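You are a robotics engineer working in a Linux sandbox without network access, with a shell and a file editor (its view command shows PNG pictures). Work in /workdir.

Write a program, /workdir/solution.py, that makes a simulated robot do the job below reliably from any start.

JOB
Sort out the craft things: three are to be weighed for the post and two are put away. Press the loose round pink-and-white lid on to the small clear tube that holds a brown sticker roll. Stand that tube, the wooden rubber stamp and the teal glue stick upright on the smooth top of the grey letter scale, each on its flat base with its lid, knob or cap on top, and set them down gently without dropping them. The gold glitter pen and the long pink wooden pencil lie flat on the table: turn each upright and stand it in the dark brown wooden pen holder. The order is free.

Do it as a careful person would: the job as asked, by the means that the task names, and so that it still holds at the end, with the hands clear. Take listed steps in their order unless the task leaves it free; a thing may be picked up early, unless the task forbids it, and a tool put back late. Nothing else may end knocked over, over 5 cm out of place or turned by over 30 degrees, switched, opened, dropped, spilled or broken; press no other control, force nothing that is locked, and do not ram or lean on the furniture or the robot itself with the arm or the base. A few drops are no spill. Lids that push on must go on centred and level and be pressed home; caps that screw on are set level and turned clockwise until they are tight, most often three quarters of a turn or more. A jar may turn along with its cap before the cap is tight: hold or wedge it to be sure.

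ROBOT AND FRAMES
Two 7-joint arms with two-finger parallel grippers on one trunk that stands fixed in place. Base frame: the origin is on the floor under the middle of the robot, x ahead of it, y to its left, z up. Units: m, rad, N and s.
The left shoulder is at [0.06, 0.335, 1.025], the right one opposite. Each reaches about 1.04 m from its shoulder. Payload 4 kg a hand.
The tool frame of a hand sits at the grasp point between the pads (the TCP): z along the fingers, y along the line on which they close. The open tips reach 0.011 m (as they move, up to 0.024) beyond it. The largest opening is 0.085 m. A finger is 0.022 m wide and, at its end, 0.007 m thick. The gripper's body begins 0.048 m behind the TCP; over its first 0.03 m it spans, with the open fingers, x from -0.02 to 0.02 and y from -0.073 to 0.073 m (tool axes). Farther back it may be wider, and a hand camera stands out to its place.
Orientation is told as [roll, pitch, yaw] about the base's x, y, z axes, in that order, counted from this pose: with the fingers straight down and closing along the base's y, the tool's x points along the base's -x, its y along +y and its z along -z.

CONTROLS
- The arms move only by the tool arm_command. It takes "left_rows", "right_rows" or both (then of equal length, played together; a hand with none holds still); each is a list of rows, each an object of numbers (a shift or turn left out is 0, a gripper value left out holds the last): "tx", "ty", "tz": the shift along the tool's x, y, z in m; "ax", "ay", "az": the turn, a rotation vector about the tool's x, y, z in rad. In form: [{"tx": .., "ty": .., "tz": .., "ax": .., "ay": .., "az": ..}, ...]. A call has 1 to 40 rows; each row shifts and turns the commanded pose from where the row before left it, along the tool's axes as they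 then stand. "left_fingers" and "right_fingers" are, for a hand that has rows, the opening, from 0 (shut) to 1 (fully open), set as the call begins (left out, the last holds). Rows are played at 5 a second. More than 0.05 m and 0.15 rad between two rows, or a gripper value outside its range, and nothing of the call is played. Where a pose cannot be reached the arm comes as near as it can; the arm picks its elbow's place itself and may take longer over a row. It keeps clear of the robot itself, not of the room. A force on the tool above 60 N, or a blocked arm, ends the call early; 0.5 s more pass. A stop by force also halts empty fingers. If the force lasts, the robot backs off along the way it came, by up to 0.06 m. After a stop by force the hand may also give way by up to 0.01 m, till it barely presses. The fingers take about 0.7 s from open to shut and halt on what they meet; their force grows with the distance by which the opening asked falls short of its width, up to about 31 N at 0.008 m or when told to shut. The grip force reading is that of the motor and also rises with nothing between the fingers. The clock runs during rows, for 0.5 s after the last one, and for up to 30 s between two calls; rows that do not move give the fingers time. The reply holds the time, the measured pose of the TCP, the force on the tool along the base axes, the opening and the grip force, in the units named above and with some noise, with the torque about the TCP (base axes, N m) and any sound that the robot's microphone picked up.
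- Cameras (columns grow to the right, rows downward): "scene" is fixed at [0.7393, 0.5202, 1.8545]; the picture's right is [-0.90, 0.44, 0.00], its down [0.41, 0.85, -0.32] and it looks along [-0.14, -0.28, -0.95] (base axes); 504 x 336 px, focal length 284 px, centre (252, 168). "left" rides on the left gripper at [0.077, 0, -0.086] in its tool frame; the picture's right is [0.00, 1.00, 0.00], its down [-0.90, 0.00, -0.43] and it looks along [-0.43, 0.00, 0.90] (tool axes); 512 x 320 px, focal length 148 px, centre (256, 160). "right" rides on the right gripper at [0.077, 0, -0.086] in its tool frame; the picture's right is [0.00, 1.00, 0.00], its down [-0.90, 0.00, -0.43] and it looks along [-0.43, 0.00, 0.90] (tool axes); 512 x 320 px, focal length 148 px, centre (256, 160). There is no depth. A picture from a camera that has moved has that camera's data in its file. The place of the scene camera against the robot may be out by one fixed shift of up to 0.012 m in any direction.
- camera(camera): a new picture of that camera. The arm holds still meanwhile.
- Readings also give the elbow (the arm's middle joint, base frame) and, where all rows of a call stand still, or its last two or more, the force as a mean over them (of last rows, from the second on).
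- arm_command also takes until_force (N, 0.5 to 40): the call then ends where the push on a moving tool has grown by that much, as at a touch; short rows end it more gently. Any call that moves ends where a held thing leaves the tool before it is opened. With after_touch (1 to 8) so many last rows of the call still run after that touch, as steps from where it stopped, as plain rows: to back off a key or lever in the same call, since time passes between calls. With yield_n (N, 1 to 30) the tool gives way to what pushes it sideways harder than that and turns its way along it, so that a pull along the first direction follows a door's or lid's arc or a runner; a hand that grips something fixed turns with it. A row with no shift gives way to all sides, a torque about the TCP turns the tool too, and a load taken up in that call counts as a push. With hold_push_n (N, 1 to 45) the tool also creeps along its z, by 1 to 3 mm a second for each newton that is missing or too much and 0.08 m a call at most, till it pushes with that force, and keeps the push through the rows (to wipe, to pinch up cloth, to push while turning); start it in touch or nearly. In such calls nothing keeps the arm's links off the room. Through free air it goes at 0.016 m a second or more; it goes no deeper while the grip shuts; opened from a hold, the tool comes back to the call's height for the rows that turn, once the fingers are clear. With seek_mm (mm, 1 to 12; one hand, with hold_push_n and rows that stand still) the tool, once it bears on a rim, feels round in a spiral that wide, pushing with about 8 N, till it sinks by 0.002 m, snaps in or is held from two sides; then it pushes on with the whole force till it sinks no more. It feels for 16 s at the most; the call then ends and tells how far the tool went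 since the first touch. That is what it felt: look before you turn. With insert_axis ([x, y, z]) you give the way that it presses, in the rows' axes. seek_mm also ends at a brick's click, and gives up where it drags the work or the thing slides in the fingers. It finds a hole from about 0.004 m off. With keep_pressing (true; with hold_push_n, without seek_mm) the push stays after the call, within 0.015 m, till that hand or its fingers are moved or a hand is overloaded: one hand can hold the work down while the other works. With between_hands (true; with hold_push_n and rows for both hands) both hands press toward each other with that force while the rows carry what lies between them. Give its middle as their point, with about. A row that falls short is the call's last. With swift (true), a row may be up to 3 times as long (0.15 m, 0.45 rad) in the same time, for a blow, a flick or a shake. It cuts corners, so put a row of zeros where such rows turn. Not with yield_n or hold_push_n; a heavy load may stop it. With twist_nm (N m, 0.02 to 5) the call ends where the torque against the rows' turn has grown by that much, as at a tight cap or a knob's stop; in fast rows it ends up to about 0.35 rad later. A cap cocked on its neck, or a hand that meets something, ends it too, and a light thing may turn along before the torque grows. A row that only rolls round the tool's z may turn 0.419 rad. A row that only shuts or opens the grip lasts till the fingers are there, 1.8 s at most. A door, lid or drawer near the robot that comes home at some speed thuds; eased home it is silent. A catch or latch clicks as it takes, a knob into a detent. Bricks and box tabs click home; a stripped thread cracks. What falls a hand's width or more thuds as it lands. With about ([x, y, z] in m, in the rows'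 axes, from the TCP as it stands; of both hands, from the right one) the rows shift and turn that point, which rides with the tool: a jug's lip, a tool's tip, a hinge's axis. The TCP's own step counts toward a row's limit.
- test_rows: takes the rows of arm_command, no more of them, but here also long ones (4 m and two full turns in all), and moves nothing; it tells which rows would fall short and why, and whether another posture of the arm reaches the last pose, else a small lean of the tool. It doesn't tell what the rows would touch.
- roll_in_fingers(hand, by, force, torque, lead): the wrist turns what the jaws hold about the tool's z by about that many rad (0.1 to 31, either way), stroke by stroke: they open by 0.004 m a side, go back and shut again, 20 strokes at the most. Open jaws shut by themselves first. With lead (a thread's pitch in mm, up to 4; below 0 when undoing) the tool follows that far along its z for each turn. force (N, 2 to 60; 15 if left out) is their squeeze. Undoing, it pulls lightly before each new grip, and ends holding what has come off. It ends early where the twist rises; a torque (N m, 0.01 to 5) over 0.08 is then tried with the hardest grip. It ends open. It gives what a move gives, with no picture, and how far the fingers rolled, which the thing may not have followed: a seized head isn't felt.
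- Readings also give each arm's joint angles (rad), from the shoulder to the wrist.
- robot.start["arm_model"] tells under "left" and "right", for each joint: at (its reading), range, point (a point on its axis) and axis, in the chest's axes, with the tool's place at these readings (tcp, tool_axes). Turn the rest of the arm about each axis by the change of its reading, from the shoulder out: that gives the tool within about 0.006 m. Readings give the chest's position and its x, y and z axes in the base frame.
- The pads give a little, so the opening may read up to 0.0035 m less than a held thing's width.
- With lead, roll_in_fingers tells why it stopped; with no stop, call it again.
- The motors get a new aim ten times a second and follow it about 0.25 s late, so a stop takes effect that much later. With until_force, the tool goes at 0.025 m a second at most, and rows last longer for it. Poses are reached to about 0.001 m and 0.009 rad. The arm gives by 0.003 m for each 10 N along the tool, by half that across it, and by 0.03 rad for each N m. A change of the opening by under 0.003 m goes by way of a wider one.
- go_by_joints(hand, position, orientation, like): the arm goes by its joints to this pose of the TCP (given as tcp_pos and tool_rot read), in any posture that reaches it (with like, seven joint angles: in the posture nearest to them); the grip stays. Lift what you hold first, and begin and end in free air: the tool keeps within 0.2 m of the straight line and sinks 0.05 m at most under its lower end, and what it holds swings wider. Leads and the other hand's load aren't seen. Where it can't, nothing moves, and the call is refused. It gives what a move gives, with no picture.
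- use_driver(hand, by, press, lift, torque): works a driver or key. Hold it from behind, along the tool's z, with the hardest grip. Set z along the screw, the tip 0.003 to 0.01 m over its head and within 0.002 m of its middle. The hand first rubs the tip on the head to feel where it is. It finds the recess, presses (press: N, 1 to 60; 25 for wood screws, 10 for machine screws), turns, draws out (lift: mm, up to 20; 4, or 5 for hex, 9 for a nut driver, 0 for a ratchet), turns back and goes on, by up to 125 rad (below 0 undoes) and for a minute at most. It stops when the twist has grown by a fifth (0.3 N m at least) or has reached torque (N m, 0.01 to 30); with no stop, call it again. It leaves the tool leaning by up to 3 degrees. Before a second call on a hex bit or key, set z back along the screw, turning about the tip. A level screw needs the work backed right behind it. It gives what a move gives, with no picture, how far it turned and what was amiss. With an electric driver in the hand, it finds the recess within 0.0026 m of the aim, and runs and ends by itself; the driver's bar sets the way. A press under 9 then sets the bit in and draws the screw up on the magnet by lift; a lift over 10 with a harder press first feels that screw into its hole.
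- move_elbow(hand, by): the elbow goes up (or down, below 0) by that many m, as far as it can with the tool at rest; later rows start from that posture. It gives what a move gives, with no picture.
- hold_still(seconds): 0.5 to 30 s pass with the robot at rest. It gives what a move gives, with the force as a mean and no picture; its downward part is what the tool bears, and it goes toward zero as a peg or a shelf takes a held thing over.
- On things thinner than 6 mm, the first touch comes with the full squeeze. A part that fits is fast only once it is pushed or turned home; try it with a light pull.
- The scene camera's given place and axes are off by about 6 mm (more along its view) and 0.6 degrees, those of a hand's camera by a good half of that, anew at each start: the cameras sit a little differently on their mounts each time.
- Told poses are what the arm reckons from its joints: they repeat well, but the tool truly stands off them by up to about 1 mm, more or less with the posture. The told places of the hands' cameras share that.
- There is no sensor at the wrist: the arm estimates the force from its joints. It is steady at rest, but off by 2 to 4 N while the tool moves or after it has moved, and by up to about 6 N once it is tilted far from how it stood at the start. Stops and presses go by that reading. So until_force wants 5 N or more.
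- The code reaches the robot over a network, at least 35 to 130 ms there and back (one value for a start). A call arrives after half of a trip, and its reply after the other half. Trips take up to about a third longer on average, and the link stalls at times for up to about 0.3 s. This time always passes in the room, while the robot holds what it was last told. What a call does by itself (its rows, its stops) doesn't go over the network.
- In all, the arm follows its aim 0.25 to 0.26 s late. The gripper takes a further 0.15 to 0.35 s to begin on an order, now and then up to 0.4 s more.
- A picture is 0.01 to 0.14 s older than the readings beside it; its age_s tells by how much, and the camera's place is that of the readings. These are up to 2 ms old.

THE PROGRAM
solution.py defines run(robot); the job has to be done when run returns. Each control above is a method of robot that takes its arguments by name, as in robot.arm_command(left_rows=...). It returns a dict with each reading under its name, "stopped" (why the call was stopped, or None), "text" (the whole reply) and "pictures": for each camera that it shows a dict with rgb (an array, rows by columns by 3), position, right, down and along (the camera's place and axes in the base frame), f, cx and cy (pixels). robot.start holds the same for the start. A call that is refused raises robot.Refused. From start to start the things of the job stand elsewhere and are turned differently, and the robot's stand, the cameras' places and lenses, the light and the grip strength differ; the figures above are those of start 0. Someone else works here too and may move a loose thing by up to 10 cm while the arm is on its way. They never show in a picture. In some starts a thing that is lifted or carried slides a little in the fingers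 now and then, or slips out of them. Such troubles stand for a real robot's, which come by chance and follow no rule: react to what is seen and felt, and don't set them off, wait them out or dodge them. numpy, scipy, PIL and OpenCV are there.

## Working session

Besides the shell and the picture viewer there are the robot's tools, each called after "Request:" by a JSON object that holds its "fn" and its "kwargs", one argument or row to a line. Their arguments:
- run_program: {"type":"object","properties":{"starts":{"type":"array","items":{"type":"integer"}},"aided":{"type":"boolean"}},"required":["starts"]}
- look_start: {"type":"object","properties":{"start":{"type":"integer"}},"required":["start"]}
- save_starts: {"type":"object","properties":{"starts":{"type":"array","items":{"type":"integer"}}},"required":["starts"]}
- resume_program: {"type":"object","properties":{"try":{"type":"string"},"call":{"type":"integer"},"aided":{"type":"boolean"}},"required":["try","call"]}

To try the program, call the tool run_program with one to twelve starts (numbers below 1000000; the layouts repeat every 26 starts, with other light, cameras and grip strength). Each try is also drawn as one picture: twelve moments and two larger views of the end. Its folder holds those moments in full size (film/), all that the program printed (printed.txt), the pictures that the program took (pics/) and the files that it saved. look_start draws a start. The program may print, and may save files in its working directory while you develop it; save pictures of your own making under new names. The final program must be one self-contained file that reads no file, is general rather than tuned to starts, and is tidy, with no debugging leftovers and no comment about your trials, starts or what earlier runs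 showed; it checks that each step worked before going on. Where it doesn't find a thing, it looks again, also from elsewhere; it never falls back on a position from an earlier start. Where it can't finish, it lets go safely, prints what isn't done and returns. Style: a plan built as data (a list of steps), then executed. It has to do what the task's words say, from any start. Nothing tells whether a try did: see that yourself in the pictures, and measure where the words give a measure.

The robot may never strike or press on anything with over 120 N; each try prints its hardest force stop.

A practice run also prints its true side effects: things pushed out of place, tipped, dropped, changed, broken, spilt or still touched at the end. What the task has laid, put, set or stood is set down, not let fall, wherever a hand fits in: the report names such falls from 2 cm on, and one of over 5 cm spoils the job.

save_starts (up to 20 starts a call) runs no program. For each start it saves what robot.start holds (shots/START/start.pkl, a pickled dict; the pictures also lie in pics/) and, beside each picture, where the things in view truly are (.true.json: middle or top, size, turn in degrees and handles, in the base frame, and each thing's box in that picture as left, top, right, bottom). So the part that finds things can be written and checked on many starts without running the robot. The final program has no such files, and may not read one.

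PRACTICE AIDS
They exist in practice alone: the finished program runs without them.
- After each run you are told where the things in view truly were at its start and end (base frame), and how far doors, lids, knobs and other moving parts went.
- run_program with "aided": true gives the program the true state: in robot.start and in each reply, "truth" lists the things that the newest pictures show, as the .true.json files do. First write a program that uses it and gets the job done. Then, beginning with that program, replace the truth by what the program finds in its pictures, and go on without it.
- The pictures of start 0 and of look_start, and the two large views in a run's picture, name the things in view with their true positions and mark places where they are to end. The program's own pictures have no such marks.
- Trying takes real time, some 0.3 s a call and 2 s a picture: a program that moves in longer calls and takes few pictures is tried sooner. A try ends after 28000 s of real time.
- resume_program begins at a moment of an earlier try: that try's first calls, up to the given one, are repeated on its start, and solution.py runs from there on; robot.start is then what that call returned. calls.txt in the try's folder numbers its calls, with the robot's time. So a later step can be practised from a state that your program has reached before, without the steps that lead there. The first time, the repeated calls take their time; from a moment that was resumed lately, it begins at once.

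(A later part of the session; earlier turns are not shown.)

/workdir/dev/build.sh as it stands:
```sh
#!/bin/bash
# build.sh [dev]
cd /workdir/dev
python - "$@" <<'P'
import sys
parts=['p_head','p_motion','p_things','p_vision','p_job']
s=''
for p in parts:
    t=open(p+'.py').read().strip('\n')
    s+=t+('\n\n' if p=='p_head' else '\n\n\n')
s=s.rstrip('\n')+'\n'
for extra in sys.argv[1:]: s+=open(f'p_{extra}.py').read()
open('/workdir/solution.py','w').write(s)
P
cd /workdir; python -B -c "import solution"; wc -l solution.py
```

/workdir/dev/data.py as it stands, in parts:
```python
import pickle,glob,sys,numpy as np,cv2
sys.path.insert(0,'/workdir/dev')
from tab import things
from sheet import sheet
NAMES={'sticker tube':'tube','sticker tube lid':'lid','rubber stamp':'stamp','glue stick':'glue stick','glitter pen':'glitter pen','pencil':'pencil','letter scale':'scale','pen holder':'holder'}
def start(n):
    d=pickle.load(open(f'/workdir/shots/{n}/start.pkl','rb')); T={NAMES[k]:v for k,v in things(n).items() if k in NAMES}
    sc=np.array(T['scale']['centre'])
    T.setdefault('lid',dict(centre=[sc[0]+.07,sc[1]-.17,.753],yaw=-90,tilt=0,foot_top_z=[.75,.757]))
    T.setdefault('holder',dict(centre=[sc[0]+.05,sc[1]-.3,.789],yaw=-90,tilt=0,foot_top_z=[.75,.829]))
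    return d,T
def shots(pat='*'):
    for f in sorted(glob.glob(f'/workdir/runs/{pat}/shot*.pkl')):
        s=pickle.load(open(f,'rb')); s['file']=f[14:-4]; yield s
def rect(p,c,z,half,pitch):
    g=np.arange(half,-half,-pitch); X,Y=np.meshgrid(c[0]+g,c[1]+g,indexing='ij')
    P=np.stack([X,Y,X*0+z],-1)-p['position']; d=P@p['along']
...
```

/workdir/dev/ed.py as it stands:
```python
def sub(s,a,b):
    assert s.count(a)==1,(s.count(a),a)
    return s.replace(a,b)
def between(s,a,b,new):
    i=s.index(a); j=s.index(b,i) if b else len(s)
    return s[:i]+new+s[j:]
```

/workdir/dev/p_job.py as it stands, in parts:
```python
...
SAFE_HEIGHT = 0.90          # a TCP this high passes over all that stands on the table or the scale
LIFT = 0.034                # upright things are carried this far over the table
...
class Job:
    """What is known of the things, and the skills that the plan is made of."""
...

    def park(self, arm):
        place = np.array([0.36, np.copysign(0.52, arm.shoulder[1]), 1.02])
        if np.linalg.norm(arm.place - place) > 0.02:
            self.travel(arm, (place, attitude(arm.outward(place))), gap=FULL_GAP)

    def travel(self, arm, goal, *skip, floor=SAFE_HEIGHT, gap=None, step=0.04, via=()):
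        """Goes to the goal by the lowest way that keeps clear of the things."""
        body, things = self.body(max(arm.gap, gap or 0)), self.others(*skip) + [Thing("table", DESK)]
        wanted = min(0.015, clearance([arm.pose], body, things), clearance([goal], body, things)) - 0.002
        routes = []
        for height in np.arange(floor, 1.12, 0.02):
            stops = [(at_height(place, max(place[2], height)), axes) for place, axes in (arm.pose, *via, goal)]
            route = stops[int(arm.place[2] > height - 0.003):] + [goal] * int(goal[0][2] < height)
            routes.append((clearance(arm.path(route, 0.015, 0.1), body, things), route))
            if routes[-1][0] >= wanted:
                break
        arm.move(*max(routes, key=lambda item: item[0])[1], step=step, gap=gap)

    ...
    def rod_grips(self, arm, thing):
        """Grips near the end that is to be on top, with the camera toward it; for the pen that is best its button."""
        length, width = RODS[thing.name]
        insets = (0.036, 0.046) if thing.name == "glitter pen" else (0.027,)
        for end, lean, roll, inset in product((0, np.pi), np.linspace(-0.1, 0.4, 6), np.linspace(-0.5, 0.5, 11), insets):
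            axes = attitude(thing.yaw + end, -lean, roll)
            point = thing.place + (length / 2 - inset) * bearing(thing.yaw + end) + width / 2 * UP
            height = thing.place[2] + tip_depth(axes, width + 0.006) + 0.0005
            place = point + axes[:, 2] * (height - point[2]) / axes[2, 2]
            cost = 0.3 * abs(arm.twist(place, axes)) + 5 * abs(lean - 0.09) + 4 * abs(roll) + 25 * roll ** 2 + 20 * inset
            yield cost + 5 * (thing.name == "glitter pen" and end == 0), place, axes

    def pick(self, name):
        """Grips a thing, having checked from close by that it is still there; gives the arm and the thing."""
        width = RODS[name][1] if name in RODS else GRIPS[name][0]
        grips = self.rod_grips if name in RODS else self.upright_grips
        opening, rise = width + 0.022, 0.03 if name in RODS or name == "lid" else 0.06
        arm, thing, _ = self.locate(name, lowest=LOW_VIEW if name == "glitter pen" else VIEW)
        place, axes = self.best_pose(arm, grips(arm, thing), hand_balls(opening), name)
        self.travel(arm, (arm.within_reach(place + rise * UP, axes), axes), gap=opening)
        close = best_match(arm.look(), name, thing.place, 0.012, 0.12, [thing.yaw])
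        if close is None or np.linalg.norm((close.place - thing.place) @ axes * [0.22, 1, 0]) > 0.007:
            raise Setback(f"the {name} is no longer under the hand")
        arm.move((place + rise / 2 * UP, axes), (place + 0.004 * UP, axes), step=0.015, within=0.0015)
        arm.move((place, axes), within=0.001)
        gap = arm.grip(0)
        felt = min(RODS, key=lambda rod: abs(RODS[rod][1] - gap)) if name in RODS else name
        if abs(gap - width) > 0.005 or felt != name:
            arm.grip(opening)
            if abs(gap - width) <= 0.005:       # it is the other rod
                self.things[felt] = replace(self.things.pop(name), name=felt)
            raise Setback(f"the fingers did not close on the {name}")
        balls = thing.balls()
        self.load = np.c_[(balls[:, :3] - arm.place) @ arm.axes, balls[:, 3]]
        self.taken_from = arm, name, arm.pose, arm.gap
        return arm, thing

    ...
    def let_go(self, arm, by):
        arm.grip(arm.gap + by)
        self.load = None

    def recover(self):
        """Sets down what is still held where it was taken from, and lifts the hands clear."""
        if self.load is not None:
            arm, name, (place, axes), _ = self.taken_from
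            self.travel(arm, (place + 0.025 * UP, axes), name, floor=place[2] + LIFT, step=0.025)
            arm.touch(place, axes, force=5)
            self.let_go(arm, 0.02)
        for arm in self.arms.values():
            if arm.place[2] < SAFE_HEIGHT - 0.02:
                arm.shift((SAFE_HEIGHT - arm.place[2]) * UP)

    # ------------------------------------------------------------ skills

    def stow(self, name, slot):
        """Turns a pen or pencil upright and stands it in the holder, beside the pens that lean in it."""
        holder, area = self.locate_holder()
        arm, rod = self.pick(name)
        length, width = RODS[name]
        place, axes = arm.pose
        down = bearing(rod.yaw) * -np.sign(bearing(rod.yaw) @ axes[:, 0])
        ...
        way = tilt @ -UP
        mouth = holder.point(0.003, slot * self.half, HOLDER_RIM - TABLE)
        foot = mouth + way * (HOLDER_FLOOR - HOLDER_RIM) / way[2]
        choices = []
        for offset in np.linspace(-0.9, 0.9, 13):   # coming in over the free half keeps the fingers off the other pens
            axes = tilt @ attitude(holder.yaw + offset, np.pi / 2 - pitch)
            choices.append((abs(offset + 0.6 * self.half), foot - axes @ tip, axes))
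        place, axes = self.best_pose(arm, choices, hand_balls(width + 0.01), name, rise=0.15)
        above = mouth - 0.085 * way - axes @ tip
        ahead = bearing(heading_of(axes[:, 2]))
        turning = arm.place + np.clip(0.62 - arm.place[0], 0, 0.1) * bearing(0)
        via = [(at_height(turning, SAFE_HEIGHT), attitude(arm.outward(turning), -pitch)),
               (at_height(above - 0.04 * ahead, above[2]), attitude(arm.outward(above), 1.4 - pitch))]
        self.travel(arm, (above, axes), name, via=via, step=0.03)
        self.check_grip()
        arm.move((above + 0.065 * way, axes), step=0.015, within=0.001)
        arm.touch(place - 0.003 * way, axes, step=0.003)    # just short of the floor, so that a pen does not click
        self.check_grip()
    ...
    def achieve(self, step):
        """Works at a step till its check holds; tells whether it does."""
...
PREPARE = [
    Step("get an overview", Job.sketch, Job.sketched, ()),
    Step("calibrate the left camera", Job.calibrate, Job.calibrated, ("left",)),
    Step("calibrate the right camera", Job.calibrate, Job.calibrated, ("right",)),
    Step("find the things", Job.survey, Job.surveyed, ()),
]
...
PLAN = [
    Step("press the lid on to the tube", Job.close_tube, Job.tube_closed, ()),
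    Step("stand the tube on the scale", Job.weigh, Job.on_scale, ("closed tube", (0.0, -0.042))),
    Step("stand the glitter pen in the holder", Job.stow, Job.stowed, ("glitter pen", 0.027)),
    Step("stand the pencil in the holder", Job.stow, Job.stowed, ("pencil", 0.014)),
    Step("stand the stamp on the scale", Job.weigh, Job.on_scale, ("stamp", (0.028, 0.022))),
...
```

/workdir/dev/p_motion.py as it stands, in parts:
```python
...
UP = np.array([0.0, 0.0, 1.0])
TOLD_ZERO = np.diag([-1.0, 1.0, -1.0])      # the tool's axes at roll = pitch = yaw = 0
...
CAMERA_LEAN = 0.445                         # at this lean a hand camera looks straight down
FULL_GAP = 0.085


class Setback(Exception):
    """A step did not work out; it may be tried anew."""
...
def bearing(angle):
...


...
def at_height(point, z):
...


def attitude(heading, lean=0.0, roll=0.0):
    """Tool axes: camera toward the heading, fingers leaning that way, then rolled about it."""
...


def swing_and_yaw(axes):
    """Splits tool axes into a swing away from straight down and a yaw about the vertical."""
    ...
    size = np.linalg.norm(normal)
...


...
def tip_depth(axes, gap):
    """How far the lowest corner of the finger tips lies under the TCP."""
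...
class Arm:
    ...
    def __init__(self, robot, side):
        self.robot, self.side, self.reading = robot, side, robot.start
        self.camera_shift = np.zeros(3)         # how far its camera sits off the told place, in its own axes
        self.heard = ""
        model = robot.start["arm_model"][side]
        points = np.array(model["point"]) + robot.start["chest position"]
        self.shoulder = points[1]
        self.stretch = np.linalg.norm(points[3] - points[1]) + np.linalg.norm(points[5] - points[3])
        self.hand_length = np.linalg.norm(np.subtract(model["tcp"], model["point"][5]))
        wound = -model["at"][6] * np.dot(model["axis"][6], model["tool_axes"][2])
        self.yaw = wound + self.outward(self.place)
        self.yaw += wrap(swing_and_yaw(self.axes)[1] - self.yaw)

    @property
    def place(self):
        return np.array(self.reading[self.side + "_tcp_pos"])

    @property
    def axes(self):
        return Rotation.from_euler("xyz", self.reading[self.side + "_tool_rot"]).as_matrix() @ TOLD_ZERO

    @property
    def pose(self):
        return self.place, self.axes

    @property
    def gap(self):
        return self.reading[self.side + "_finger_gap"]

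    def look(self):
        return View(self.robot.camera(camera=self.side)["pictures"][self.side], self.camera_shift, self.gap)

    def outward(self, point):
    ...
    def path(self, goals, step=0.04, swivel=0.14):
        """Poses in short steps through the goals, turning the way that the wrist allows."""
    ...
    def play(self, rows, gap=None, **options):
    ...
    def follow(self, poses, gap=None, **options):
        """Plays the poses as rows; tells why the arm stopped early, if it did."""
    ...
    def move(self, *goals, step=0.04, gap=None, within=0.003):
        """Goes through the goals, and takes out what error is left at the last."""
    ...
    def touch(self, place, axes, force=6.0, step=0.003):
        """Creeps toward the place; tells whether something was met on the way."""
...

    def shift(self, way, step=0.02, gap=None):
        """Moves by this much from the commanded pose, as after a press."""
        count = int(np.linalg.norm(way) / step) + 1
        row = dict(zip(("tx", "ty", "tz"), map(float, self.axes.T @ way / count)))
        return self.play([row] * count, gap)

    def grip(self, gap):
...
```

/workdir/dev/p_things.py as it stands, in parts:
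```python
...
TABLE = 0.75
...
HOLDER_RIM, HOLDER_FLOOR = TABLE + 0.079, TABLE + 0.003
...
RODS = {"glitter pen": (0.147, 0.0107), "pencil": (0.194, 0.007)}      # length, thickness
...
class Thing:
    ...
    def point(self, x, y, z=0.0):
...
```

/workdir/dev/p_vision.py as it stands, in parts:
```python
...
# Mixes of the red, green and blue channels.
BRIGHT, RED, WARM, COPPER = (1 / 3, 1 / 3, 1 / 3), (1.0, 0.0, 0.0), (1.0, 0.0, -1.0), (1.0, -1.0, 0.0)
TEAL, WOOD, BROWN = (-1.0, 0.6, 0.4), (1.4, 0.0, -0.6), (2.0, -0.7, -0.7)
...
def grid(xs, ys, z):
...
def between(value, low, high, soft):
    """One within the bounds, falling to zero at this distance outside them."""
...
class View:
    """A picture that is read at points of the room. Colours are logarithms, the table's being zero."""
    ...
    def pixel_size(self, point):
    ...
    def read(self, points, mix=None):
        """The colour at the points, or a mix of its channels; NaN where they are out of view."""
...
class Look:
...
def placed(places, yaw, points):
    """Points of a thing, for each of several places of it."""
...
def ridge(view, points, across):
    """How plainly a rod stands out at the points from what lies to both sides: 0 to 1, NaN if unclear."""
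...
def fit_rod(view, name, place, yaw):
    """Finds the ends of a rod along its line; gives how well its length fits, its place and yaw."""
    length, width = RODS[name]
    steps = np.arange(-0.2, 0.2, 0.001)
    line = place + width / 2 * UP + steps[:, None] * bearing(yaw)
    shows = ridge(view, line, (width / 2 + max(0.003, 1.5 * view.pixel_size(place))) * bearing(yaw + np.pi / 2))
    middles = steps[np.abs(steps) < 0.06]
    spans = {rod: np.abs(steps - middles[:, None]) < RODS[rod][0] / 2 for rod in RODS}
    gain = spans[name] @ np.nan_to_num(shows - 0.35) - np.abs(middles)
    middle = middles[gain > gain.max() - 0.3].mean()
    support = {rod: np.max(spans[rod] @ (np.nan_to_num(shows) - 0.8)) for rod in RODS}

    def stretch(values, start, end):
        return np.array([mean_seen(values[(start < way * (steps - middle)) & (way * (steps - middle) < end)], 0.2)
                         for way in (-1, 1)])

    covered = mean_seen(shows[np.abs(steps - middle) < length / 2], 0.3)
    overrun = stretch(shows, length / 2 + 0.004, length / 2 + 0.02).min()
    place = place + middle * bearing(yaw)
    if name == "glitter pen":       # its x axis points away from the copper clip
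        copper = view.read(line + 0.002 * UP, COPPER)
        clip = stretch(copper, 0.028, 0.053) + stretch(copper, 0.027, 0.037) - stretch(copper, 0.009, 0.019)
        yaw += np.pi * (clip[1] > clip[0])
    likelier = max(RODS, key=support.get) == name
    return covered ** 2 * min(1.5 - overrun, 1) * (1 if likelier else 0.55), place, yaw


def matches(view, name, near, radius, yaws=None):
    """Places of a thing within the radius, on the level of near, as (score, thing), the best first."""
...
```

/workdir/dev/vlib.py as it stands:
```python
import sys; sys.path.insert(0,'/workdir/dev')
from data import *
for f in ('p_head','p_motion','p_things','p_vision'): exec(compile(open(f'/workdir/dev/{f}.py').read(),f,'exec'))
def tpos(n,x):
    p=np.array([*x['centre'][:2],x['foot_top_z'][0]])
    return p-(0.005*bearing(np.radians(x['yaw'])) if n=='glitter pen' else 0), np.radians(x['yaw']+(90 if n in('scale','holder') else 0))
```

View /workdir/runs/020_start40/film.png

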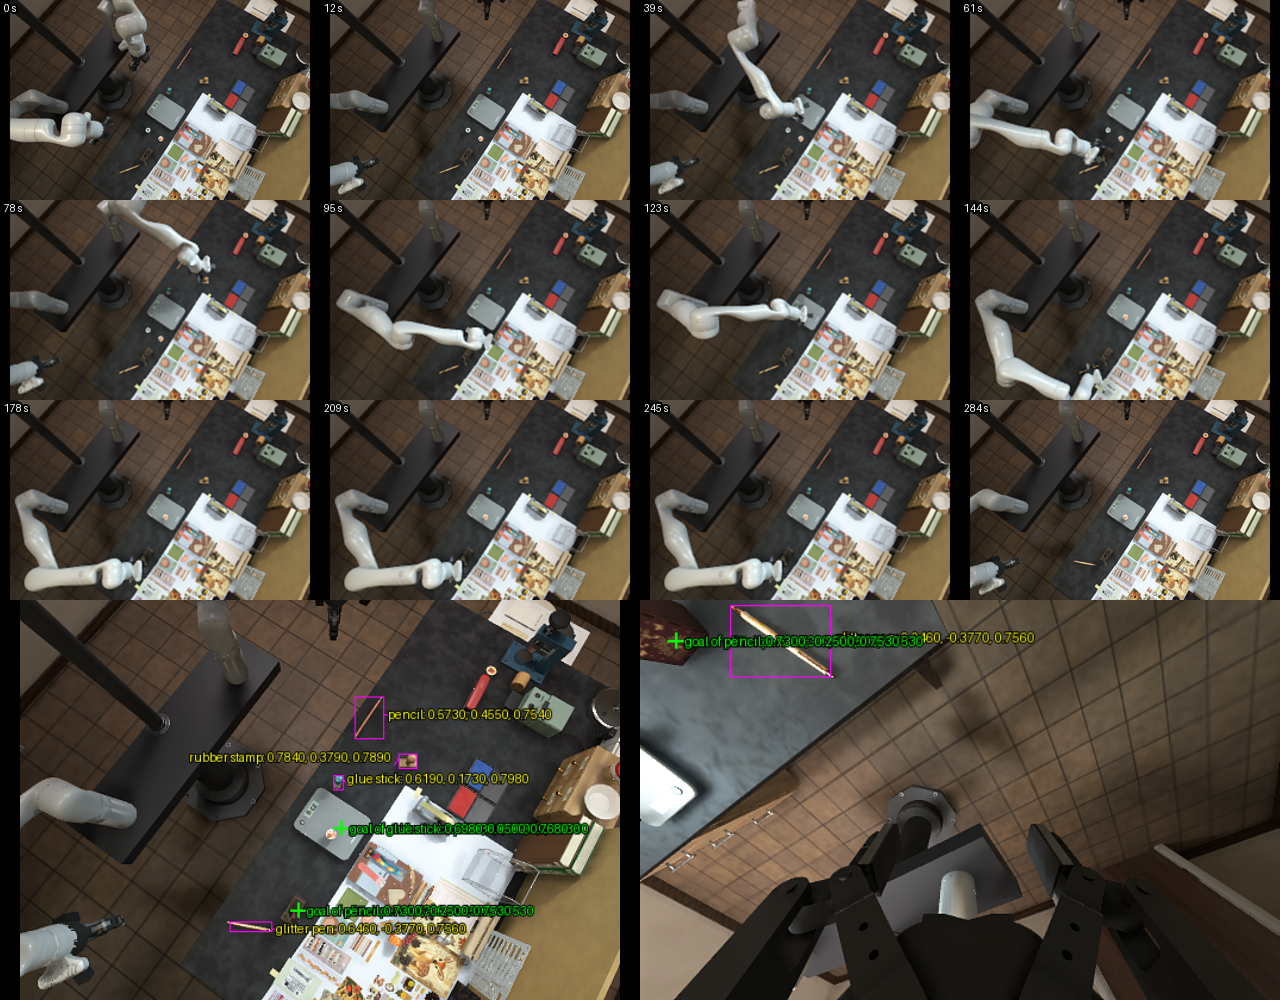

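```bash
cd /workdir/dev; export OMP_NUM_THREADS=1 OPENBLAS_NUM_THREADS=1; sed -n '/ 136.9/,+12p' ../runs/020_start40/out.txt | cut -c1-200; sed -n 76,112p ../runs/020_start40/calls.txt | tr '\n' ';'; echo; cat > t34.py <<'E'
from vlib import *
for s in shots(sys.argv[1]):
    k=int(s['file'][-3:])
    if int(sys.argv[2])<=k<=int(sys.argv[3]):
        r=s['reading']; a=s['cam'] if s['cam']!='scene' else 'right'
        print(k,s['tag'],s['name'],r['time_s'],r[a+'_tcp_pos'],r[a+'_tool_rot'],r[a+'_joint angles'],r[a+'_elbow'],r[a+'_wrist_force'],r[a+'_finger_gap'],r['stopped'])
E
python t34.py 020_start40 30 40; python -c "
import pickle;d=pickle.load(open('/workdir/shots/0/start.pkl','rb'));print(d['arm_model']['right']['range'])"; grep -n pencil ../runs/020_start42/out.txt | head -8;  python t34.py 020_start42 39 44
```

```text
 136.9 #33 BADLOC glitter pen right [-1.   2.2] 177.8
 146.6 #35 held glitter pen gripped gap 0.0108 [-23.3  -0.7  18.8] [0.69, -0.386, 0.757] tilt 7
 147.9 #36 held glitter pen check gap 0.0108 [-22.9  -0.2  19.4] [0.691, -0.385, 0.787] tilt 7
 156.6 #37 held glitter pen check gap 0.0108 [-22.2  -1.9  18.9] [0.761, -0.213, 0.989] tilt 84
 161.4 #38 held glitter pen check gap 0.0108 [-22.3  -1.9  18.6] [0.744, -0.215, 0.897] tilt 84
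stand the glitter pen in the holder: the glitter pen did not go into the holder
stand the glitter pen in the holder: the right arm fell short (None)
stand the glitter pen in the holder: the right arm fell short (None)
stand the glitter pen in the holder: the right arm fell short (None)
stand the glitter pen in the holder: the right arm fell short (None)
stand the pencil in the holder: the right arm fell short (None)
stand the pencil in the holder: the right arm fell short (None)
stand the pencil in the holder: the right arm fell short (None)
76 129.6 s arm_command;77 130.8 s arm_command;78 131.8 s arm_command;79 131.8 s camera;80 134.0 s arm_command;81 134.0 s camera;82 136.9 s arm_command;83 136.9 s camera;84 142.3 s arm_command;85 142.4 s camera;86 143.6 s arm_command;87 144.4 s arm_command;88 146.6 s arm_command;89 146.6 s camera;90 147.9 s arm_command;91 148.0 s camera;92 156.6 s arm_command;93 156.7 s camera;94 158.2 s arm_command;95 161.4 s arm_command;96 161.5 s camera;97 164.0 s arm_command;98 169.2 s arm_command;99 169.9 s arm_command;100 170.7 s arm_command;101 171.4 s arm_command;102 172.2 s arm_command;103 172.9 s arm_command;104 173.7 s arm_command;105 174.4 s arm_command;106 175.2 s arm_command;107 175.9 s arm_command;108 176.7 s arm_command;109 177.4 s arm_command;110 178.2 s arm_command;111 178.9 s arm_command;112 179.7 s arm_command;
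30 on_scale closed tube 131.8 [0.6645, -0.0085, 0.8997] [0.007, 0.443, -2.648] [0.155, 0.829, -0.641, 1.353, 0.752, 0.726, -0.515] [0.3652, -0.2888, 1.3118] [0.1, 2.4, 1.3] 0.0851 None
31 locate<stow holder 134.0 [0.6918, -0.2484, 0.8979] [-0.002, 0.445, 3.116] [-0.112, 0.695, -0.461, 1.546, 0.698, 0.611, -0.724] [0.3249, -0.3662, 1.3499] [-0.8, 1.4, 1.5] 0.0851 None
32 locate<pick glitter pen 136.9 [0.6553, -0.3684, 0.8297] [0.004, 0.447, 2.512] [0.019, 0.726, -0.098, 1.677, 0.768, 0.52, -1.346] [0.3389, -0.3301, 1.34] [-1.5, 0.8, 0.6] 0.0851 None
33 pick<stow glitter pen 142.3 [0.7079, -0.3721, 0.8082] [-0.204, 0.099, -2.257] [-0.356, 1.25, -0.785, 0.684, 0.534, 1.466, 0.81] [0.4299, -0.4762, 1.162] [0.6, -0.4, 1.4] 0.0328 None
34 gripped glitter pen 146.6 [0.707, -0.3721, 0.7774] [-0.197, 0.094, -2.256] [-0.361, 1.276, -0.768, 0.728, 0.543, 1.398, 0.803] [0.4332, -0.4791, 1.1511] [0.7, 1.4, 0.8] 0.0108 None
35 check glitter pen 147.9 [0.7074, -0.3713, 0.8081] [-0.197, 0.096, -2.256] [-0.354, 1.239, -0.771, 0.703, 0.527, 1.45, 0.805] [0.4289, -0.4751, 1.166] [0.4, 1.5, 0.5] 0.0108 None
36 check glitter pen 156.6 [0.7465, -0.2014, 1.0116] [1.447, 1.433, -2.306] [0.904, 0.998, 0.499, 1.566, -1.531, -1.026, 0.695] [0.284, -0.054, 1.2501] [-2.5, 2.5, 1.8] 0.0108 None
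37 check glitter pen 161.4 [0.7297, -0.2036, 0.9196] [1.452, 1.434, -2.297] [0.92, 1.173, 0.487, 1.588, -1.525, -1.054, 0.497] [0.3, -0.0241, 1.185] [-1.7, 0.3, 3.4] 0.0108 stopped in row 13 (right hand): the force on the tool changed by as much as was asked; the commanded pose now lies on the row's line, as far along as the tool got
[[-3.05433, 3.05433], [-2.19911, 2.19911], [-3.05433, 3.05433], [0.03491, 2.53073], [-3.05433, 3.05433], [-2.04204, 2.04204], [-3.05433, 3.05433]]
13:  82.9 #16 loc pencil left [-1.  -0.4] 0.8
38: 223.5 #41 loc pencil left [-0.6  0.7] 1.0
39:stand the pencil in the holder: the fingers did not close on the pencil
42: 253.1 #44 loc pencil left [-0.6 -0.6] 0.4
43:stand the pencil in the holder: the fingers did not close on the pencil
46: 283.6 #47 loc pencil left [-0.5 -0.1] 0.4
47:stand the pencil in the holder: the fingers did not close on the pencil
48: 303.9 #48 MOVED pencil [0.8, 0.587, 0.753] [0.812, 0.591, 0.753] 90 ('locate<stow', 'holder')
39 locate<stow holder 216.1 [0.6889, -0.1995, 0.8995] [-0.004, 0.445, 3.133] [0.159, 0.661, -0.159, 1.527, 0.405, 0.56, -0.572] [0.3148, -0.2952, 1.358] [-0.1, -0.2, -0.5] 0.0853 None
40 locate<pick pencil 223.5 [0.7562, 0.5708, 0.8986] [-0.005, 0.447, -2.817] [-0.262, 0.846, 0.152, 1.141, -0.175, 0.719, 0.117] [0.3631, 0.4171, 1.3031] [-0.6, -0.1, -2.4] 0.0853 None
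41 pick<stow pencil 228.3 [0.7624, 0.6517, 0.8076] [0.201, -0.096, -1.259] [-0.419, 1.281, 0.356, 0.414, -0.487, 1.302, -1.306] [0.4269, 0.4998, 1.143] [-0.9, -0.5, -0.2] 0.0288 None
42 locate<stow holder 245.8 [0.6897, -0.2015, 0.8994] [-0.002, 0.441, 3.121] [0.168, 0.663, -0.143, 1.518, 0.387, 0.571, -0.569] [0.3149, -0.2922, 1.357] [0.2, -0.5, -0.8] 0.0853 None
43 locate<pick pencil 253.1 [0.7555, 0.5705, 0.899] [0.003, 0.445, -2.814] [-0.293, 0.843, 0.096, 1.141, -0.122, 0.717, 0.087] [0.3598, 0.426, 1.304] [-0.6, 1.6, 0.4] 0.0853 None
44 pick<stow pencil 257.5 [0.8141, 0.5184, 0.8095] [-0.204, 0.005, 1.897] [-0.267, 1.279, -0.147, 0.41, 0.162, 1.253, 1.449] [0.4469, 0.442, 1.1471] [0.2, 0.6, 1.9] 0.0288 None
```

```bash
cd /workdir/dev; grep -n -E " 22[0-9]\.| 23[0-9]\." ../runs/020_start42/calls.txt | tr '\n' ';'; cat > t35.py <<'E'
from vlib import *
import os
for f in sorted(glob.glob('/workdir/runs/0[12]*/shot*.pkl')):
    s=pickle.load(open(f,'rb'))
    if s['tag']=='gripped' and s['name'] in RODS:
        r=s['reading']; a=s['cam']; ax=Rotation.from_euler('xyz',r[a+'_tool_rot']).as_matrix()@TOLD_ZERO
        if abs(ax[2,1])>0.05: print(f[14:-4],s['name'],'roll',round(ax[2,1],2),'lean',round(ax[2,0],2),r[a+'_tcp_pos'],r[a+'_finger_gap'],r[a+'_wrist_force'],round((r[a+'_tcp_pos'][2]-0.75-tip_depth(ax,r[a+'_finger_gap']))*1000,1))
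E
OMP_NUM_THREADS=1 python t35.py
cat > p_exp.py <<'E'


import pickle, sys
def run(robot):
    sys.stdout=open('out.txt','w',buffering=1)
    job=Job(robot); R=job.arms['right']
    print(robot.start['text'])
    goal=(np.array([0.707,-0.3721,0.8024]),Rotation.from_euler('xyz',[-0.197,0.094,-2.256]).as_matrix()@TOLD_ZERO)
    print(R.yaw,[np.round(swing_and_yaw(a)[1],2) for p,a in R.path([goal],0.025)])
    R.follow(R.path([goal],0.025)); print(R.reading['text'])
E
./build.sh exp
```

```text
116:116 220.3 s arm_command;117:117 223.5 s arm_command;118:118 223.6 s camera;119:119 228.3 s arm_command;120:120 228.4 s camera;121:121 229.6 s arm_command;122:122 230.4 s arm_command;123:123 232.6 s arm_command;124:124 234.9 s arm_command;125:125 237.4 s arm_command;010_start16/shot013 pencil roll 0.19 lean 0.0 [0.7685, 0.6412, 0.7762] 0.0068 [-0.6, 0.2, -1.1] 0.5
012_start24/shot019 glitter pen roll -0.3 lean 0.0 [0.6668, -0.3253, 0.7781] 0.01 [0.0, 0.4, 1.9] 1.5
012_start27/shot132 pencil roll 0.1 lean -0.3 [0.8537, -0.2971, 0.7783] 0.0076 [-1.0, -1.2, -0.2] 1.1
012_start30/shot031 pencil roll 0.09 lean 0.0 [0.7966, 0.4305, 0.7756] 0.0069 [0.5, -1.1, -0.1] 0.6
016_start27/shot022 glitter pen roll 0.3 lean 0.1 [0.7034, -0.3862, 0.7783] 0.0108 [3.6, 0.8, -0.8] 0.6
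017_start38/shot019 glitter pen roll -0.1 lean -0.1 [0.7782, -0.4354, 0.7776] 0.0108 [-3.1, -0.1, 0.5] 1.4
020_start40/shot034 glitter pen roll -0.19 lean 0.09 [0.707, -0.3721, 0.7774] 0.0108 [0.7, 1.4, 0.8] 0.4
994 solution.py
```

Request:
{"fn": "resume_program", "kwargs": {
  "try": "020_start40",
  "call": 98,
  "aided": true
}}

```text
start 40: the program ran to its end; ended at 170 s after 1 calls; force stops 0; side effects: pen glitter is still touched; picture: runs/021_start40/film.png
truly, at the start (base frame, m): sticker tube middle [0.65, -0.12, 0.776], turned -90.0 degrees; rubber stamp middle [0.784, 0.379, 0.789], turned -147.0 degrees; letter scale pan top [0.698, 0.05, 0.768], turned -90.0 degrees; glue stick middle [0.619, 0.173, 0.798], turned -158.0 degrees; glitter pen middle [0.692, -0.387, 0.756], turned 54.0 degrees; pen holder top [0.73, -0.25, 0.753], turned -90.0 degrees; pencil middle [0.573, 0.455, 0.754], turned -90.0 degrees; book charm pen middle [0.738, -0.26, 0.828], turned -160.0 degrees; sticker roll middle [0.65, -0.12, 0.776], turned -90.0 degrees; gel pen middle [0.74, -0.283, 0.824], turned 170.0 degrees; pen holder middle [0.73, -0.25, 0.789], turned -90.0 degrees; letter scale tare button middle [0.594, -0.005, 0.769], slid to -0.0 (shut 0.0, open 0.002); letter scale middle [0.68, 0.05, 0.759], turned -90.0 degrees; sticker tube lid middle [0.75, -0.12, 0.753], turned -90.0 degrees
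truly, at the end (base frame, m): sticker tube middle [0.698, 0.01, 0.794], turned -82.0 degrees; rubber stamp middle [0.784, 0.379, 0.789], turned -147.0 degrees; letter scale pan top [0.698, 0.05, 0.768], turned -90.0 degrees; glue stick middle [0.619, 0.173, 0.798], turned -158.0 degrees; glitter pen middle [0.702, -0.348, 0.879], turned 34.0 degrees; pen holder top [0.73, -0.25, 0.753], turned -90.0 degrees; pencil middle [0.573, 0.455, 0.754], turned -90.0 degrees; gel pen middle [0.74, -0.283, 0.824], turned 170.0 degrees; book charm pen middle [0.738, -0.26, 0.828], turned -160.0 degrees; pen holder middle [0.73, -0.25, 0.789], turned -90.0 degrees; clear sticky note pack middle [0.867, -0.43, 0.752], turned -90.0 degrees; cat index tab pack middle [0.896, -0.307, 0.752], turned -89.0 degrees; floral ruler middle [0.9, -0.358, 0.751], turned -89.0 degrees; bear sticky note pack middle [0.876, -0.23, 0.752], turned -90.0 degrees; wrapped craft mat middle [0.881, -0.139, 0.751], turned -91.0 degrees; butterfly paper tag middle [0.982, -0.415, 0.751], its own corners [[0.947, -0.401, 0.75], [0.956, -0.443, 0.75], [1.017, -0.43, 0.751], [1.008, -0.388, 0.752]], 100% lying open
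truly, parts that move: letter scale tare button slides from 0 (shut) to 2 (open) mm: -0 at the start, -0 to -0 on the way, -0 at the end; stapler arm turns from 0 (shut) to 9 (open) degrees: -0 at the start, -0 to -0 on the way, -0 at the end
```

```bash
cd /workdir; cat runs/021_start40/out.txt | cut -c1-400
```

```text
time_s: 169.2
left_tcp_pos: [0.3605, 0.52, 1.0196]
left_tool_rot: [0.005, 0.002, -2.587]
left_wrist_force: [-1.2, 0.9, -1.0]
left_wrist_torque: [-0.31, -0.22, 0.0]
left_finger_gap: 0.0851
left_grasp_force: 0.2
left_joint angles: [-0.723, 0.154, -0.176, 1.784, 0.023, 1.206, -0.012]
left_elbow: [0.104, 0.3761, 1.4412]
right_tcp_pos: [0.7158, -0.3351, 0.9009]
right_tool_rot: [0.147, 0.149, -2.538]
right_wrist_force: [-0.5, 0.3, 0.8]
right_wrist_torque: [-0.01, 0.11, 0.19]
right_finger_gap: 0.0108
right_grasp_force: 19.5
right_joint angles: [-0.459, 1.323, -1.681, 1.126, -1.59, -1.641, 3.058]
right_elbow: [0.419, -0.521, 1.1338]
right hand out of reach, approached as far as the arm can: row 19 (row 19: joint 7 at its end (1 is at the shoulder); short by 0.009 m and 0.087 rad)
right joints allow a turn about the tool's z of: [6.109, 0.0]
chest position: [-0.0, 0.0, 1.0247]
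chest axes: [[1.0, 0.0, 0.0], [0.0, 1.0, 0.0], [0.0, 0.0, 1.0]]
0.5926011577123365 [np.float64(0.65), np.float64(0.71), np.float64(0.77), np.float64(0.83), np.float64(0.89)]
time_s: 169.9
left_tcp_pos: [0.3605, 0.52, 1.0197]
left_tool_rot: [0.005, 0.002, -2.587]
left_wrist_force: [-1.2, 0.8, -1.1]
left_wrist_torque: [-0.25, -0.21, 0.0]
left_finger_gap: 0.0851
left_grasp_force: 0.1
left_joint angles: [-0.723, 0.154, -0.176, 1.784, 0.023, 1.206, -0.012]
left_elbow: [0.104, 0.3761, 1.4412]
right_tcp_pos: [0.7158, -0.3347, 0.9011]
right_tool_rot: [0.148, 0.149, -2.538]
right_wrist_force: [-0.3, 1.5, 1.1]
right_wrist_torque: [-0.15, 0.14, 0.13]
right_finger_gap: 0.0108
right_grasp_force: 19.9
right_joint angles: [-0.459, 1.323, -1.681, 1.127, -1.592, -1.639, 3.058]
right_elbow: [0.4191, -0.5211, 1.1348]
right hand out of reach, approached as far as the arm can: row 1 (row 1: joint 7 at its end (1 is at the shoulder); short by 0.021 m and 0.087 rad)
right joints allow a turn about the tool's z of: [6.109, 0.0]
chest position: [-0.0, 0.0, 1.0247]
chest axes: [[1.0, 0.0, 0.0], [0.0, 1.0, 0.0], [0.0, 0.0, 1.0]]
```

```bash
cd /workdir/dev; cat > t36.py <<'E'
from vlib import *
import os
for b in sys.argv[1:]:
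  for d in sorted(glob.glob(f'/workdir/runs/{b}_*')):
    out=[]; mx=np.zeros(7)
    for s in shots(os.path.basename(d)):
        r=s['reading']
        if not r: continue
        for a in('left','right'):
            q=np.array(r[a+'_joint angles']); ax=Rotation.from_euler('xyz',r[a+'_tool_rot']).as_matrix()@TOLD_ZERO
            if ax[2,2]<-0.7:
                mx=np.maximum(mx,np.abs(q))
                if q[5]<0 or abs(q[4])>1.5: out.append((s['file'][-3:],a[0],q[4:].round(1).tolist()))
    print(d[-11:],mx.round(1),len(out),out[:3])
E
OMP_NUM_THREADS=1 python t36.py 020 019 017 016
```

```text
020_start21 [1.1 1.2 1.1 2.4 1.  1.4 2.4] 1 [('032', 'r', [0.6, -0.1, -0.2])]
020_start30 [1.  1.3 1.1 1.8 1.  1.5 1.7] 0 []
020_start33 [1.2 1.3 1.1 2.1 0.8 1.5 1.6] 0 []
020_start37 [1.4 1.4 2.  2.1 1.6 1.7 1.7] 6 [('059', 'r', [-1.6, 1.5, 0.9]), ('060', 'r', [-1.6, 1.5, 0.9]), ('067', 'r', [-1.6, 1.5, 0.9])]
020_start40 [0.9 1.3 1.1 2.1 0.9 1.5 1.6] 0 []
020_start42 [0.9 1.3 0.9 2.1 1.  1.5 1.6] 0 []
019_start33 [1.4 1.3 1.1 2.1 1.2 1.5 1.6] 0 []
019_start34 [1.  1.2 1.  2.1 0.9 1.4 2.1] 0 []
019_start37 [1.5 1.2 1.2 2.1 1.  1.4 1.7] 0 []
019_start39 [1.4 1.3 1.2 1.9 0.8 1.5 1.7] 0 []
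019_start40 [1.5 1.3 1.2 2.1 1.  1.5 1.9] 0 []
019_start41 [1.2 1.2 1.1 2.2 0.9 1.4 1.6] 1 [('058', 'l', [0.8, -0.0, -0.8])]
017_start31 [1.4 1.1 1.2 2.3 0.9 1.3 1.7] 1 [('050', 'l', [0.8, -0.1, -0.8])]
017_start32 [1.  1.2 1.1 2.3 1.  1.4 2.2] 1 [('058', 'l', [0.4, -0.1, -0.4])]
017_start33 [1.2 1.3 1.1 2.1 1.  1.5 1.6] 0 []
017_start34 [1.4 1.3 1.  2.1 1.3 1.4 2.1] 0 []
017_start35 [1.3 1.2 1.1 2.1 1.4 1.3 1.7] 0 []
017_start36 [1.2 1.2 1.8 2.  3.  1.5 3.1] 37 [('034', 'l', [3.0, -1.2, -3.0]), ('035', 'l', [3.0, -1.2, -3.0]), ('036', 'l', [3.0, -1.2, -3.0])]
017_start37 [1.1 1.2 1.2 2.1 1.  1.4 1.7] 0 []
017_start38 [0.9 1.2 0.9 2.2 0.7 1.5 1.5] 1 [('058', 'l', [0.6, -0.0, -0.6])]
016_start19 [0.9 1.3 0.8 2.  0.7 1.5 1.8] 0 []
016_start21 [1.  1.1 0.9 2.4 0.7 1.3 2.5] 1 [('017', 'r', [0.2, -0.2, -0.2])]
016_start25 [1.1 1.2 1.2 2.3 1.1 1.3 1.7] 1 [('050', 'l', [0.2, -0.1, -0.2])]
016_start27 [1.1 1.3 1.1 2.1 0.9 1.5 1.6] 0 []
016_start29 [1.2 1.1 1.1 2.4 1.  1.3 1.7] 2 [('017', 'r', [0.4, -0.1, -0.4]), ('058', 'l', [0.6, -0.1, -0.6])]
016_start30 [0.9 1.3 1.  1.8 0.9 1.5 1.8] 0 []
```

```bash
cd /workdir/dev; export OMP_NUM_THREADS=1; cat > t37.py <<'E'
from vlib import *
from PIL import Image
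import os
rows=[]; data=[]
for d in sorted(glob.glob('/workdir/runs/0[12]*')):
    run=os.path.basename(d)
    for s in shots(run):
        n='glitter pen'
        if s['name']!=n or s['cam']=='scene' or not s['tag'].startswith('locate') or n not in s['truth'] or s['truth'][n]['centre'][2]>0.76: continue
        v=View(s['pic'],s['shift'],0.085); p,y=tpos(n,s['truth'][n]); p[2]=TABLE
        if np.linalg.norm((v.origin-p)[:2])>0.05 or v.origin[2]>1.03: continue
        m=matches(v,n,p,0.035)
        if not m or m[0][0]<0.6: continue
        t=m[0][1]; ok=np.cos(t.yaw-y)>0
        yaw=t.yaw+np.pi*(not ok)
        xs=np.arange(-0.09,0.09,0.0005); ys=np.arange(-0.012,0.0121,0.0005)
        c=v.read(placed(t.place[None],yaw,grid(xs,ys,0.007))[0]).reshape(len(xs),len(ys),3)
        raw=View.__new__(View); raw.__dict__=dict(v.__dict__); raw.colour=s['pic']['rgb'].astype('f4')
        rgb=raw.read(placed(t.place[None],yaw,grid(xs,ys,0.007))[0]).reshape(len(xs),len(ys),3)
        data.append((s['file'],round(v.origin[2],2),ok,c,rgb))
pickle.dump(data,open('pens.pkl','wb'))
print(len(data),[(f,z) for f,z,ok,c,r in data if not ok])
low=[d for d in data if d[1]<0.97]; print(len(low))
sel=[d for d in data if not d[2]]+low[::2]
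ims=[np.nan_to_num(d[4]).transpose(1,0,2).astype('u1') for d in sel[:40]]
while len(ims)%4: ims.append(ims[0]*0)
Image.fromarray(np.vstack([np.hstack(ims[i:i+4]) for i in range(0,len(ims),4)])).save('v.png')
E
python t37.py
```

```text
84 [('017_start36/shot017', np.float64(0.94)), ('019_start40/shot010', np.float64(1.01)), ('019_start40/shot017', np.float64(0.94)), ('020_start40/shot010', np.float64(1.01)), ('020_start40/shot032', np.float64(0.94))]
41
```

View /workdir/dev/v.png

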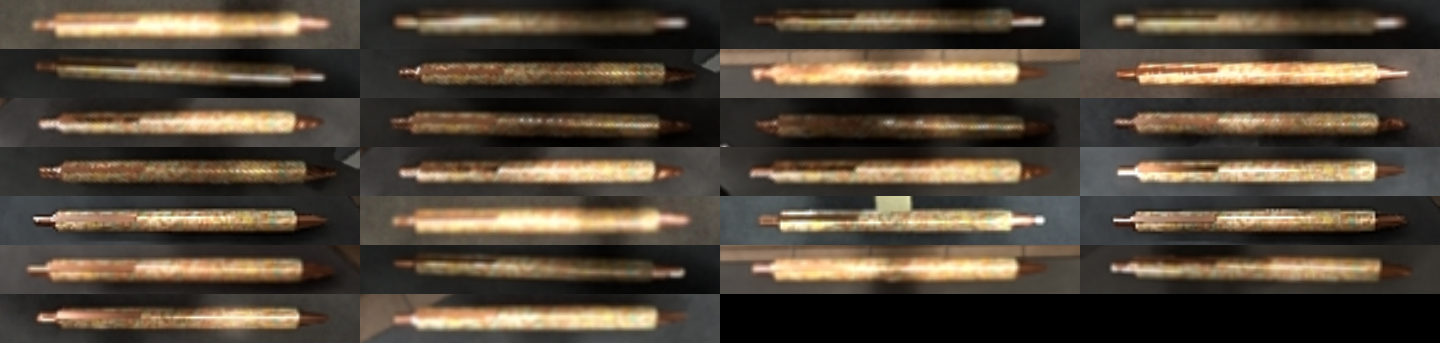

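```bash
cd /workdir/dev; export OMP_NUM_THREADS=1; cat > t38.py <<'E'
from vlib import *
D=pickle.load(open('pens.pkl','rb'))
xs=np.arange(-0.09,0.09,0.0005); ys=np.arange(-0.012,0.0121,0.0005)
def st(v,a,b): return np.array([np.nanmean(v[(a<w*xs)&(w*xs<b)]) for w in(-1,1)])
for wy in(0.0003,0.002,0.004):
  for mix in[(1,-1,0),(1,-1.2,0),(1,-1.4,0),(0.7,-1,0.3),(0.5,-1,0.3),(0.6,-1,0.4),(0.5,-1,0.5),(0.5,-1,0.4)]:
    out=[]
    for form in range(3):
        F=[]
        for f,z,ok,c,rgb in D:
            v=np.nanmean((c@np.array(mix))[:,np.abs(ys)<=wy],1)
            k=[st(v,.028,.053)+st(v,.027,.037)-st(v,.009,.019), st(v,.028,.053), st(v,.026,.036)-st(v,.010,.020)][form]
            F.append(k[0]-k[1])
        F=np.array(F); out.append(f"{(F<=0).sum()} {F.mean()/F.std():.2f} {F.min()/F.mean():.2f}")
    print(wy,mix,' | '.join(out))
E
python t38.py
```

```text
0.0003 (1, -1, 0) 5 1.79 -0.41 | 7 1.55 -0.73 | 5 1.83 -0.12
0.0003 (1, -1.2, 0) 6 1.64 -0.76 | 7 1.42 -1.22 | 6 1.70 -0.32
0.0003 (1, -1.4, 0) 6 1.54 -0.95 | 7 1.33 -1.47 | 7 1.60 -0.42
0.0003 (0.7, -1, 0.3) 5 1.93 -0.37 | 7 1.70 -0.74 | 4 1.93 -0.11
0.0003 (0.5, -1, 0.3) 6 1.63 -0.93 | 6 1.42 -1.55 | 8 1.68 -0.38
0.0003 (0.6, -1, 0.4) 4 1.81 -0.35 | 6 1.55 -0.75 | 5 1.85 -0.23
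0.0003 (0.5, -1, 0.5) 6 1.44 -0.50 | 9 1.13 -1.24 | 6 1.53 -0.45
0.0003 (0.5, -1, 0.4) 6 1.75 -0.76 | 7 1.52 -1.34 | 6 1.80 -0.28
0.002 (1, -1, 0) 3 2.07 -0.42 | 7 1.76 -0.77 | 3 2.07 -0.13
0.002 (1, -1.2, 0) 6 1.84 -0.84 | 6 1.53 -1.34 | 5 1.91 -0.38
0.002 (1, -1.4, 0) 6 1.69 -1.06 | 6 1.40 -1.64 | 6 1.79 -0.50
0.002 (0.7, -1, 0.3) 3 2.18 -0.38 | 6 1.91 -0.78 | 3 2.14 -0.09
0.002 (0.5, -1, 0.3) 6 1.78 -0.88 | 6 1.48 -1.57 | 7 1.88 -0.28
0.002 (0.6, -1, 0.4) 3 2.04 -0.37 | 4 1.77 -0.79 | 2 2.00 -0.16
0.002 (0.5, -1, 0.5) 4 1.68 -0.35 | 7 1.39 -0.80 | 4 1.64 -0.42
0.002 (0.5, -1, 0.4) 5 1.94 -0.72 | 5 1.64 -1.34 | 5 1.99 -0.22
0.004 (1, -1, 0) 2 2.24 -0.47 | 5 1.78 -0.83 | 1 2.26 -0.19
0.004 (1, -1.2, 0) 5 1.92 -0.98 | 7 1.46 -1.56 | 4 2.08 -0.46
0.004 (1, -1.4, 0) 5 1.72 -1.23 | 7 1.30 -1.92 | 6 1.92 -0.60
0.004 (0.7, -1, 0.3) 3 2.41 -0.39 | 4 2.02 -0.88 | 1 2.38 -0.04
0.004 (0.5, -1, 0.3) 5 1.85 -0.84 | 6 1.40 -1.62 | 6 2.05 -0.27
0.004 (0.6, -1, 0.4) 3 2.27 -0.44 | 3 1.91 -0.95 | 1 2.24 -0.10
0.004 (0.5, -1, 0.5) 4 1.93 -0.52 | 5 1.58 -1.06 | 4 1.88 -0.19
0.004 (0.5, -1, 0.4) 4 2.09 -0.72 | 6 1.64 -1.44 | 3 2.21 -0.16/workdir/dev/t38.py:11: RuntimeWarning: Mean of empty slice
  v=np.nanmean((c@np.array(mix))[:,np.abs(ys)<=wy],1)
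```

```bash
cd /workdir/dev; export OMP_NUM_THREADS=1; python - <<'E'
from ed import *
s=open('p_vision.py').read()
s=sub(s,"(1.0, 0.0, -1.0), (1.0, -1.0, 0.0)","(1.0, 0.0, -1.0), (0.7, -1.0, 0.3)")
s=sub(s,'''        copper = view.read(line + 0.002 * UP, COPPER)
        clip = stretch(copper, 0.028, 0.053) + stretch(copper, 0.027, 0.037) - stretch(copper, 0.009, 0.019)
''','''        copper = np.mean([view.read(line + 0.002 * UP + y * across, COPPER) for y in np.linspace(-0.004, 0.004, 7)], axis=0)
        clip = stretch(copper, 0.026, 0.036) - stretch(copper, 0.01, 0.02)
''')
s=sub(s,'''    line = place + width / 2 * UP + steps[:, None] * bearing(yaw)
    shows = ridge(view, line, (width / 2 + max(0.003, 1.5 * view.pixel_size(place))) * bearing(yaw + np.pi / 2))
''','''    line, across = place + width / 2 * UP + steps[:, None] * bearing(yaw), bearing(yaw + np.pi / 2)
    shows = ridge(view, line, (width / 2 + max(0.003, 1.5 * view.pixel_size(place))) * across)
''')
open('p_vision.py','w').write(s)

s=open('p_motion.py').read()
s=sub(s,'''FULL_GAP = 0.085
''','''FULL_GAP = 0.085
PLAIN_JOINTS = [-0.55, 0.15, 0.0, 1.75, 0.0, 1.2, 0.0]      # elbow up, forearm and wrist not rolled
''')
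s=sub(s,'''        wound = -model["at"][6] * np.dot(model["axis"][6], model["tool_axes"][2])
        self.yaw = wound + self.outward(self.place)
''','''        self.parking = np.array([0.36, np.copysign(0.52, self.shoulder[1]), 1.02])
        self.sense = np.dot(model["axis"][6], model["tool_axes"][2])     # of the last joint about the tool's z
        self.yaw = self.outward(self.place) - self.sense * self.joints[6]
''')
s=sub(s,'''    def look(self):''','''    @property
    def joints(self):
        return self.reading[self.side + "_joint angles"]

    @property
    def contorted(self):
        """Whether the wrist has flipped or rolled so far that it may run into the ends of its joints."""
        return abs(self.joints[4]) > 1.4 or self.joints[5] < -0.4 or abs(self.joints[6]) > 3.03

    def look(self):''')
s=sub(s,'''    def shift(self, way, step=0.02, gap=None):
        """Moves by this much from the commanded pose, as after a press."""
        count = int(np.linalg.norm(way) / step) + 1
        row = dict(zip(("tx", "ty", "tz"), map(float, self.axes.T @ way / count)))
        return self.play([row] * count, gap)
''','''    def rise(self, height):
        """Goes straight up as far as it can, to this height at most."""
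        self.follow(self.path([(at_height(self.place, height), self.axes)], 0.025))

    def straighten(self):
        """Takes the plain posture, going by the joints from high up to over its parking place."""
        if abs(self.joints[6]) > 2.9:
            self.play([{"az": float(-0.1 * np.sign(self.sense * self.joints[6]))}] * 2)
        self.rise(1.1)
        if self.place[2] < 1.0:
            raise Setback(f"the {self.side} arm cannot rise")
        heading = self.outward(self.parking)
        angles = Rotation.from_matrix(attitude(heading) @ TOLD_ZERO).as_euler("xyz")
        self.reading = self.robot.go_by_joints(hand=self.side, position=at_height(self.parking, 1.1).tolist(),
                                               orientation=angles.tolist(), like=PLAIN_JOINTS)
        self.yaw = heading
''')
open('p_motion.py','w').write(s)

s=open('p_job.py').read()
s=between(s,'    def park(self, arm)','    def travel','''    def park(self, arm):
        if np.linalg.norm((arm.place - arm.parking)[:2]) > 0.02:
            self.travel(arm, (arm.parking, attitude(arm.outward(arm.parking))))

''')
s=between(s,'    def recover','    # ------------------------------------------------------------ skills','''    def recover(self):
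        """Straightens the arms, sets down what is still held where it was taken from, and lifts the hands clear."""
        for arm in self.arms.values():
            if arm.contorted:
                arm.straighten()
        if self.load is not None:
            arm, name, (place, axes), _ = self.taken_from
            self.travel(arm, (place + 0.025 * UP, axes), name, floor=place[2] + LIFT, step=0.025)
            arm.touch(place, axes, force=5)
            self.let_go(arm, 0.02)
        for arm in self.arms.values():
            if arm.place[2] < SAFE_HEIGHT - 0.02:
                arm.rise(SAFE_HEIGHT)

''')
s=sub(s,"np.linspace(-0.1, 0.4, 6), np.linspace(-0.5, 0.5, 11), insets)","np.linspace(-0.1, 0.4, 6), np.linspace(-0.5, 0.5, 21), insets)")
s=sub(s,'''            height = thing.place[2] + tip_depth(axes, width + 0.006) + 0.0005
''','''            height = thing.place[2] + tip_depth(axes, width) + 0.0005 - 0.008 * abs(roll)   # so that both fingers bear
''')
s=sub(s,'''        arm.move((place, axes), within=0.001)
''','''        arm.touch(place, axes, force=8, step=0.001)
''')
s=sub(s,'''        above = mouth - 0.085 * way - axes @ tip
''','''        entry = holder.point(0, (0.007 + slot / 2) * self.half, HOLDER_RIM - TABLE)     # well away from the walls
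        above = entry - 0.085 * way - axes @ tip
''')
open('p_job.py','w').write(s)
E
grep -n "shift(" p_job.py p_motion.py; python t37.py
cat > p_exp.py <<'E'


def run(robot):
    job=Job(robot)
    for step in PREPARE: job.achieve(step)
    job.achieve(PLAN[3])
E
./build.sh exp log; tail -1 ../runs/020_start42/calls.txt
```

```text
84 []
41
1093 solution.py
279 515.0 s arm_command
```

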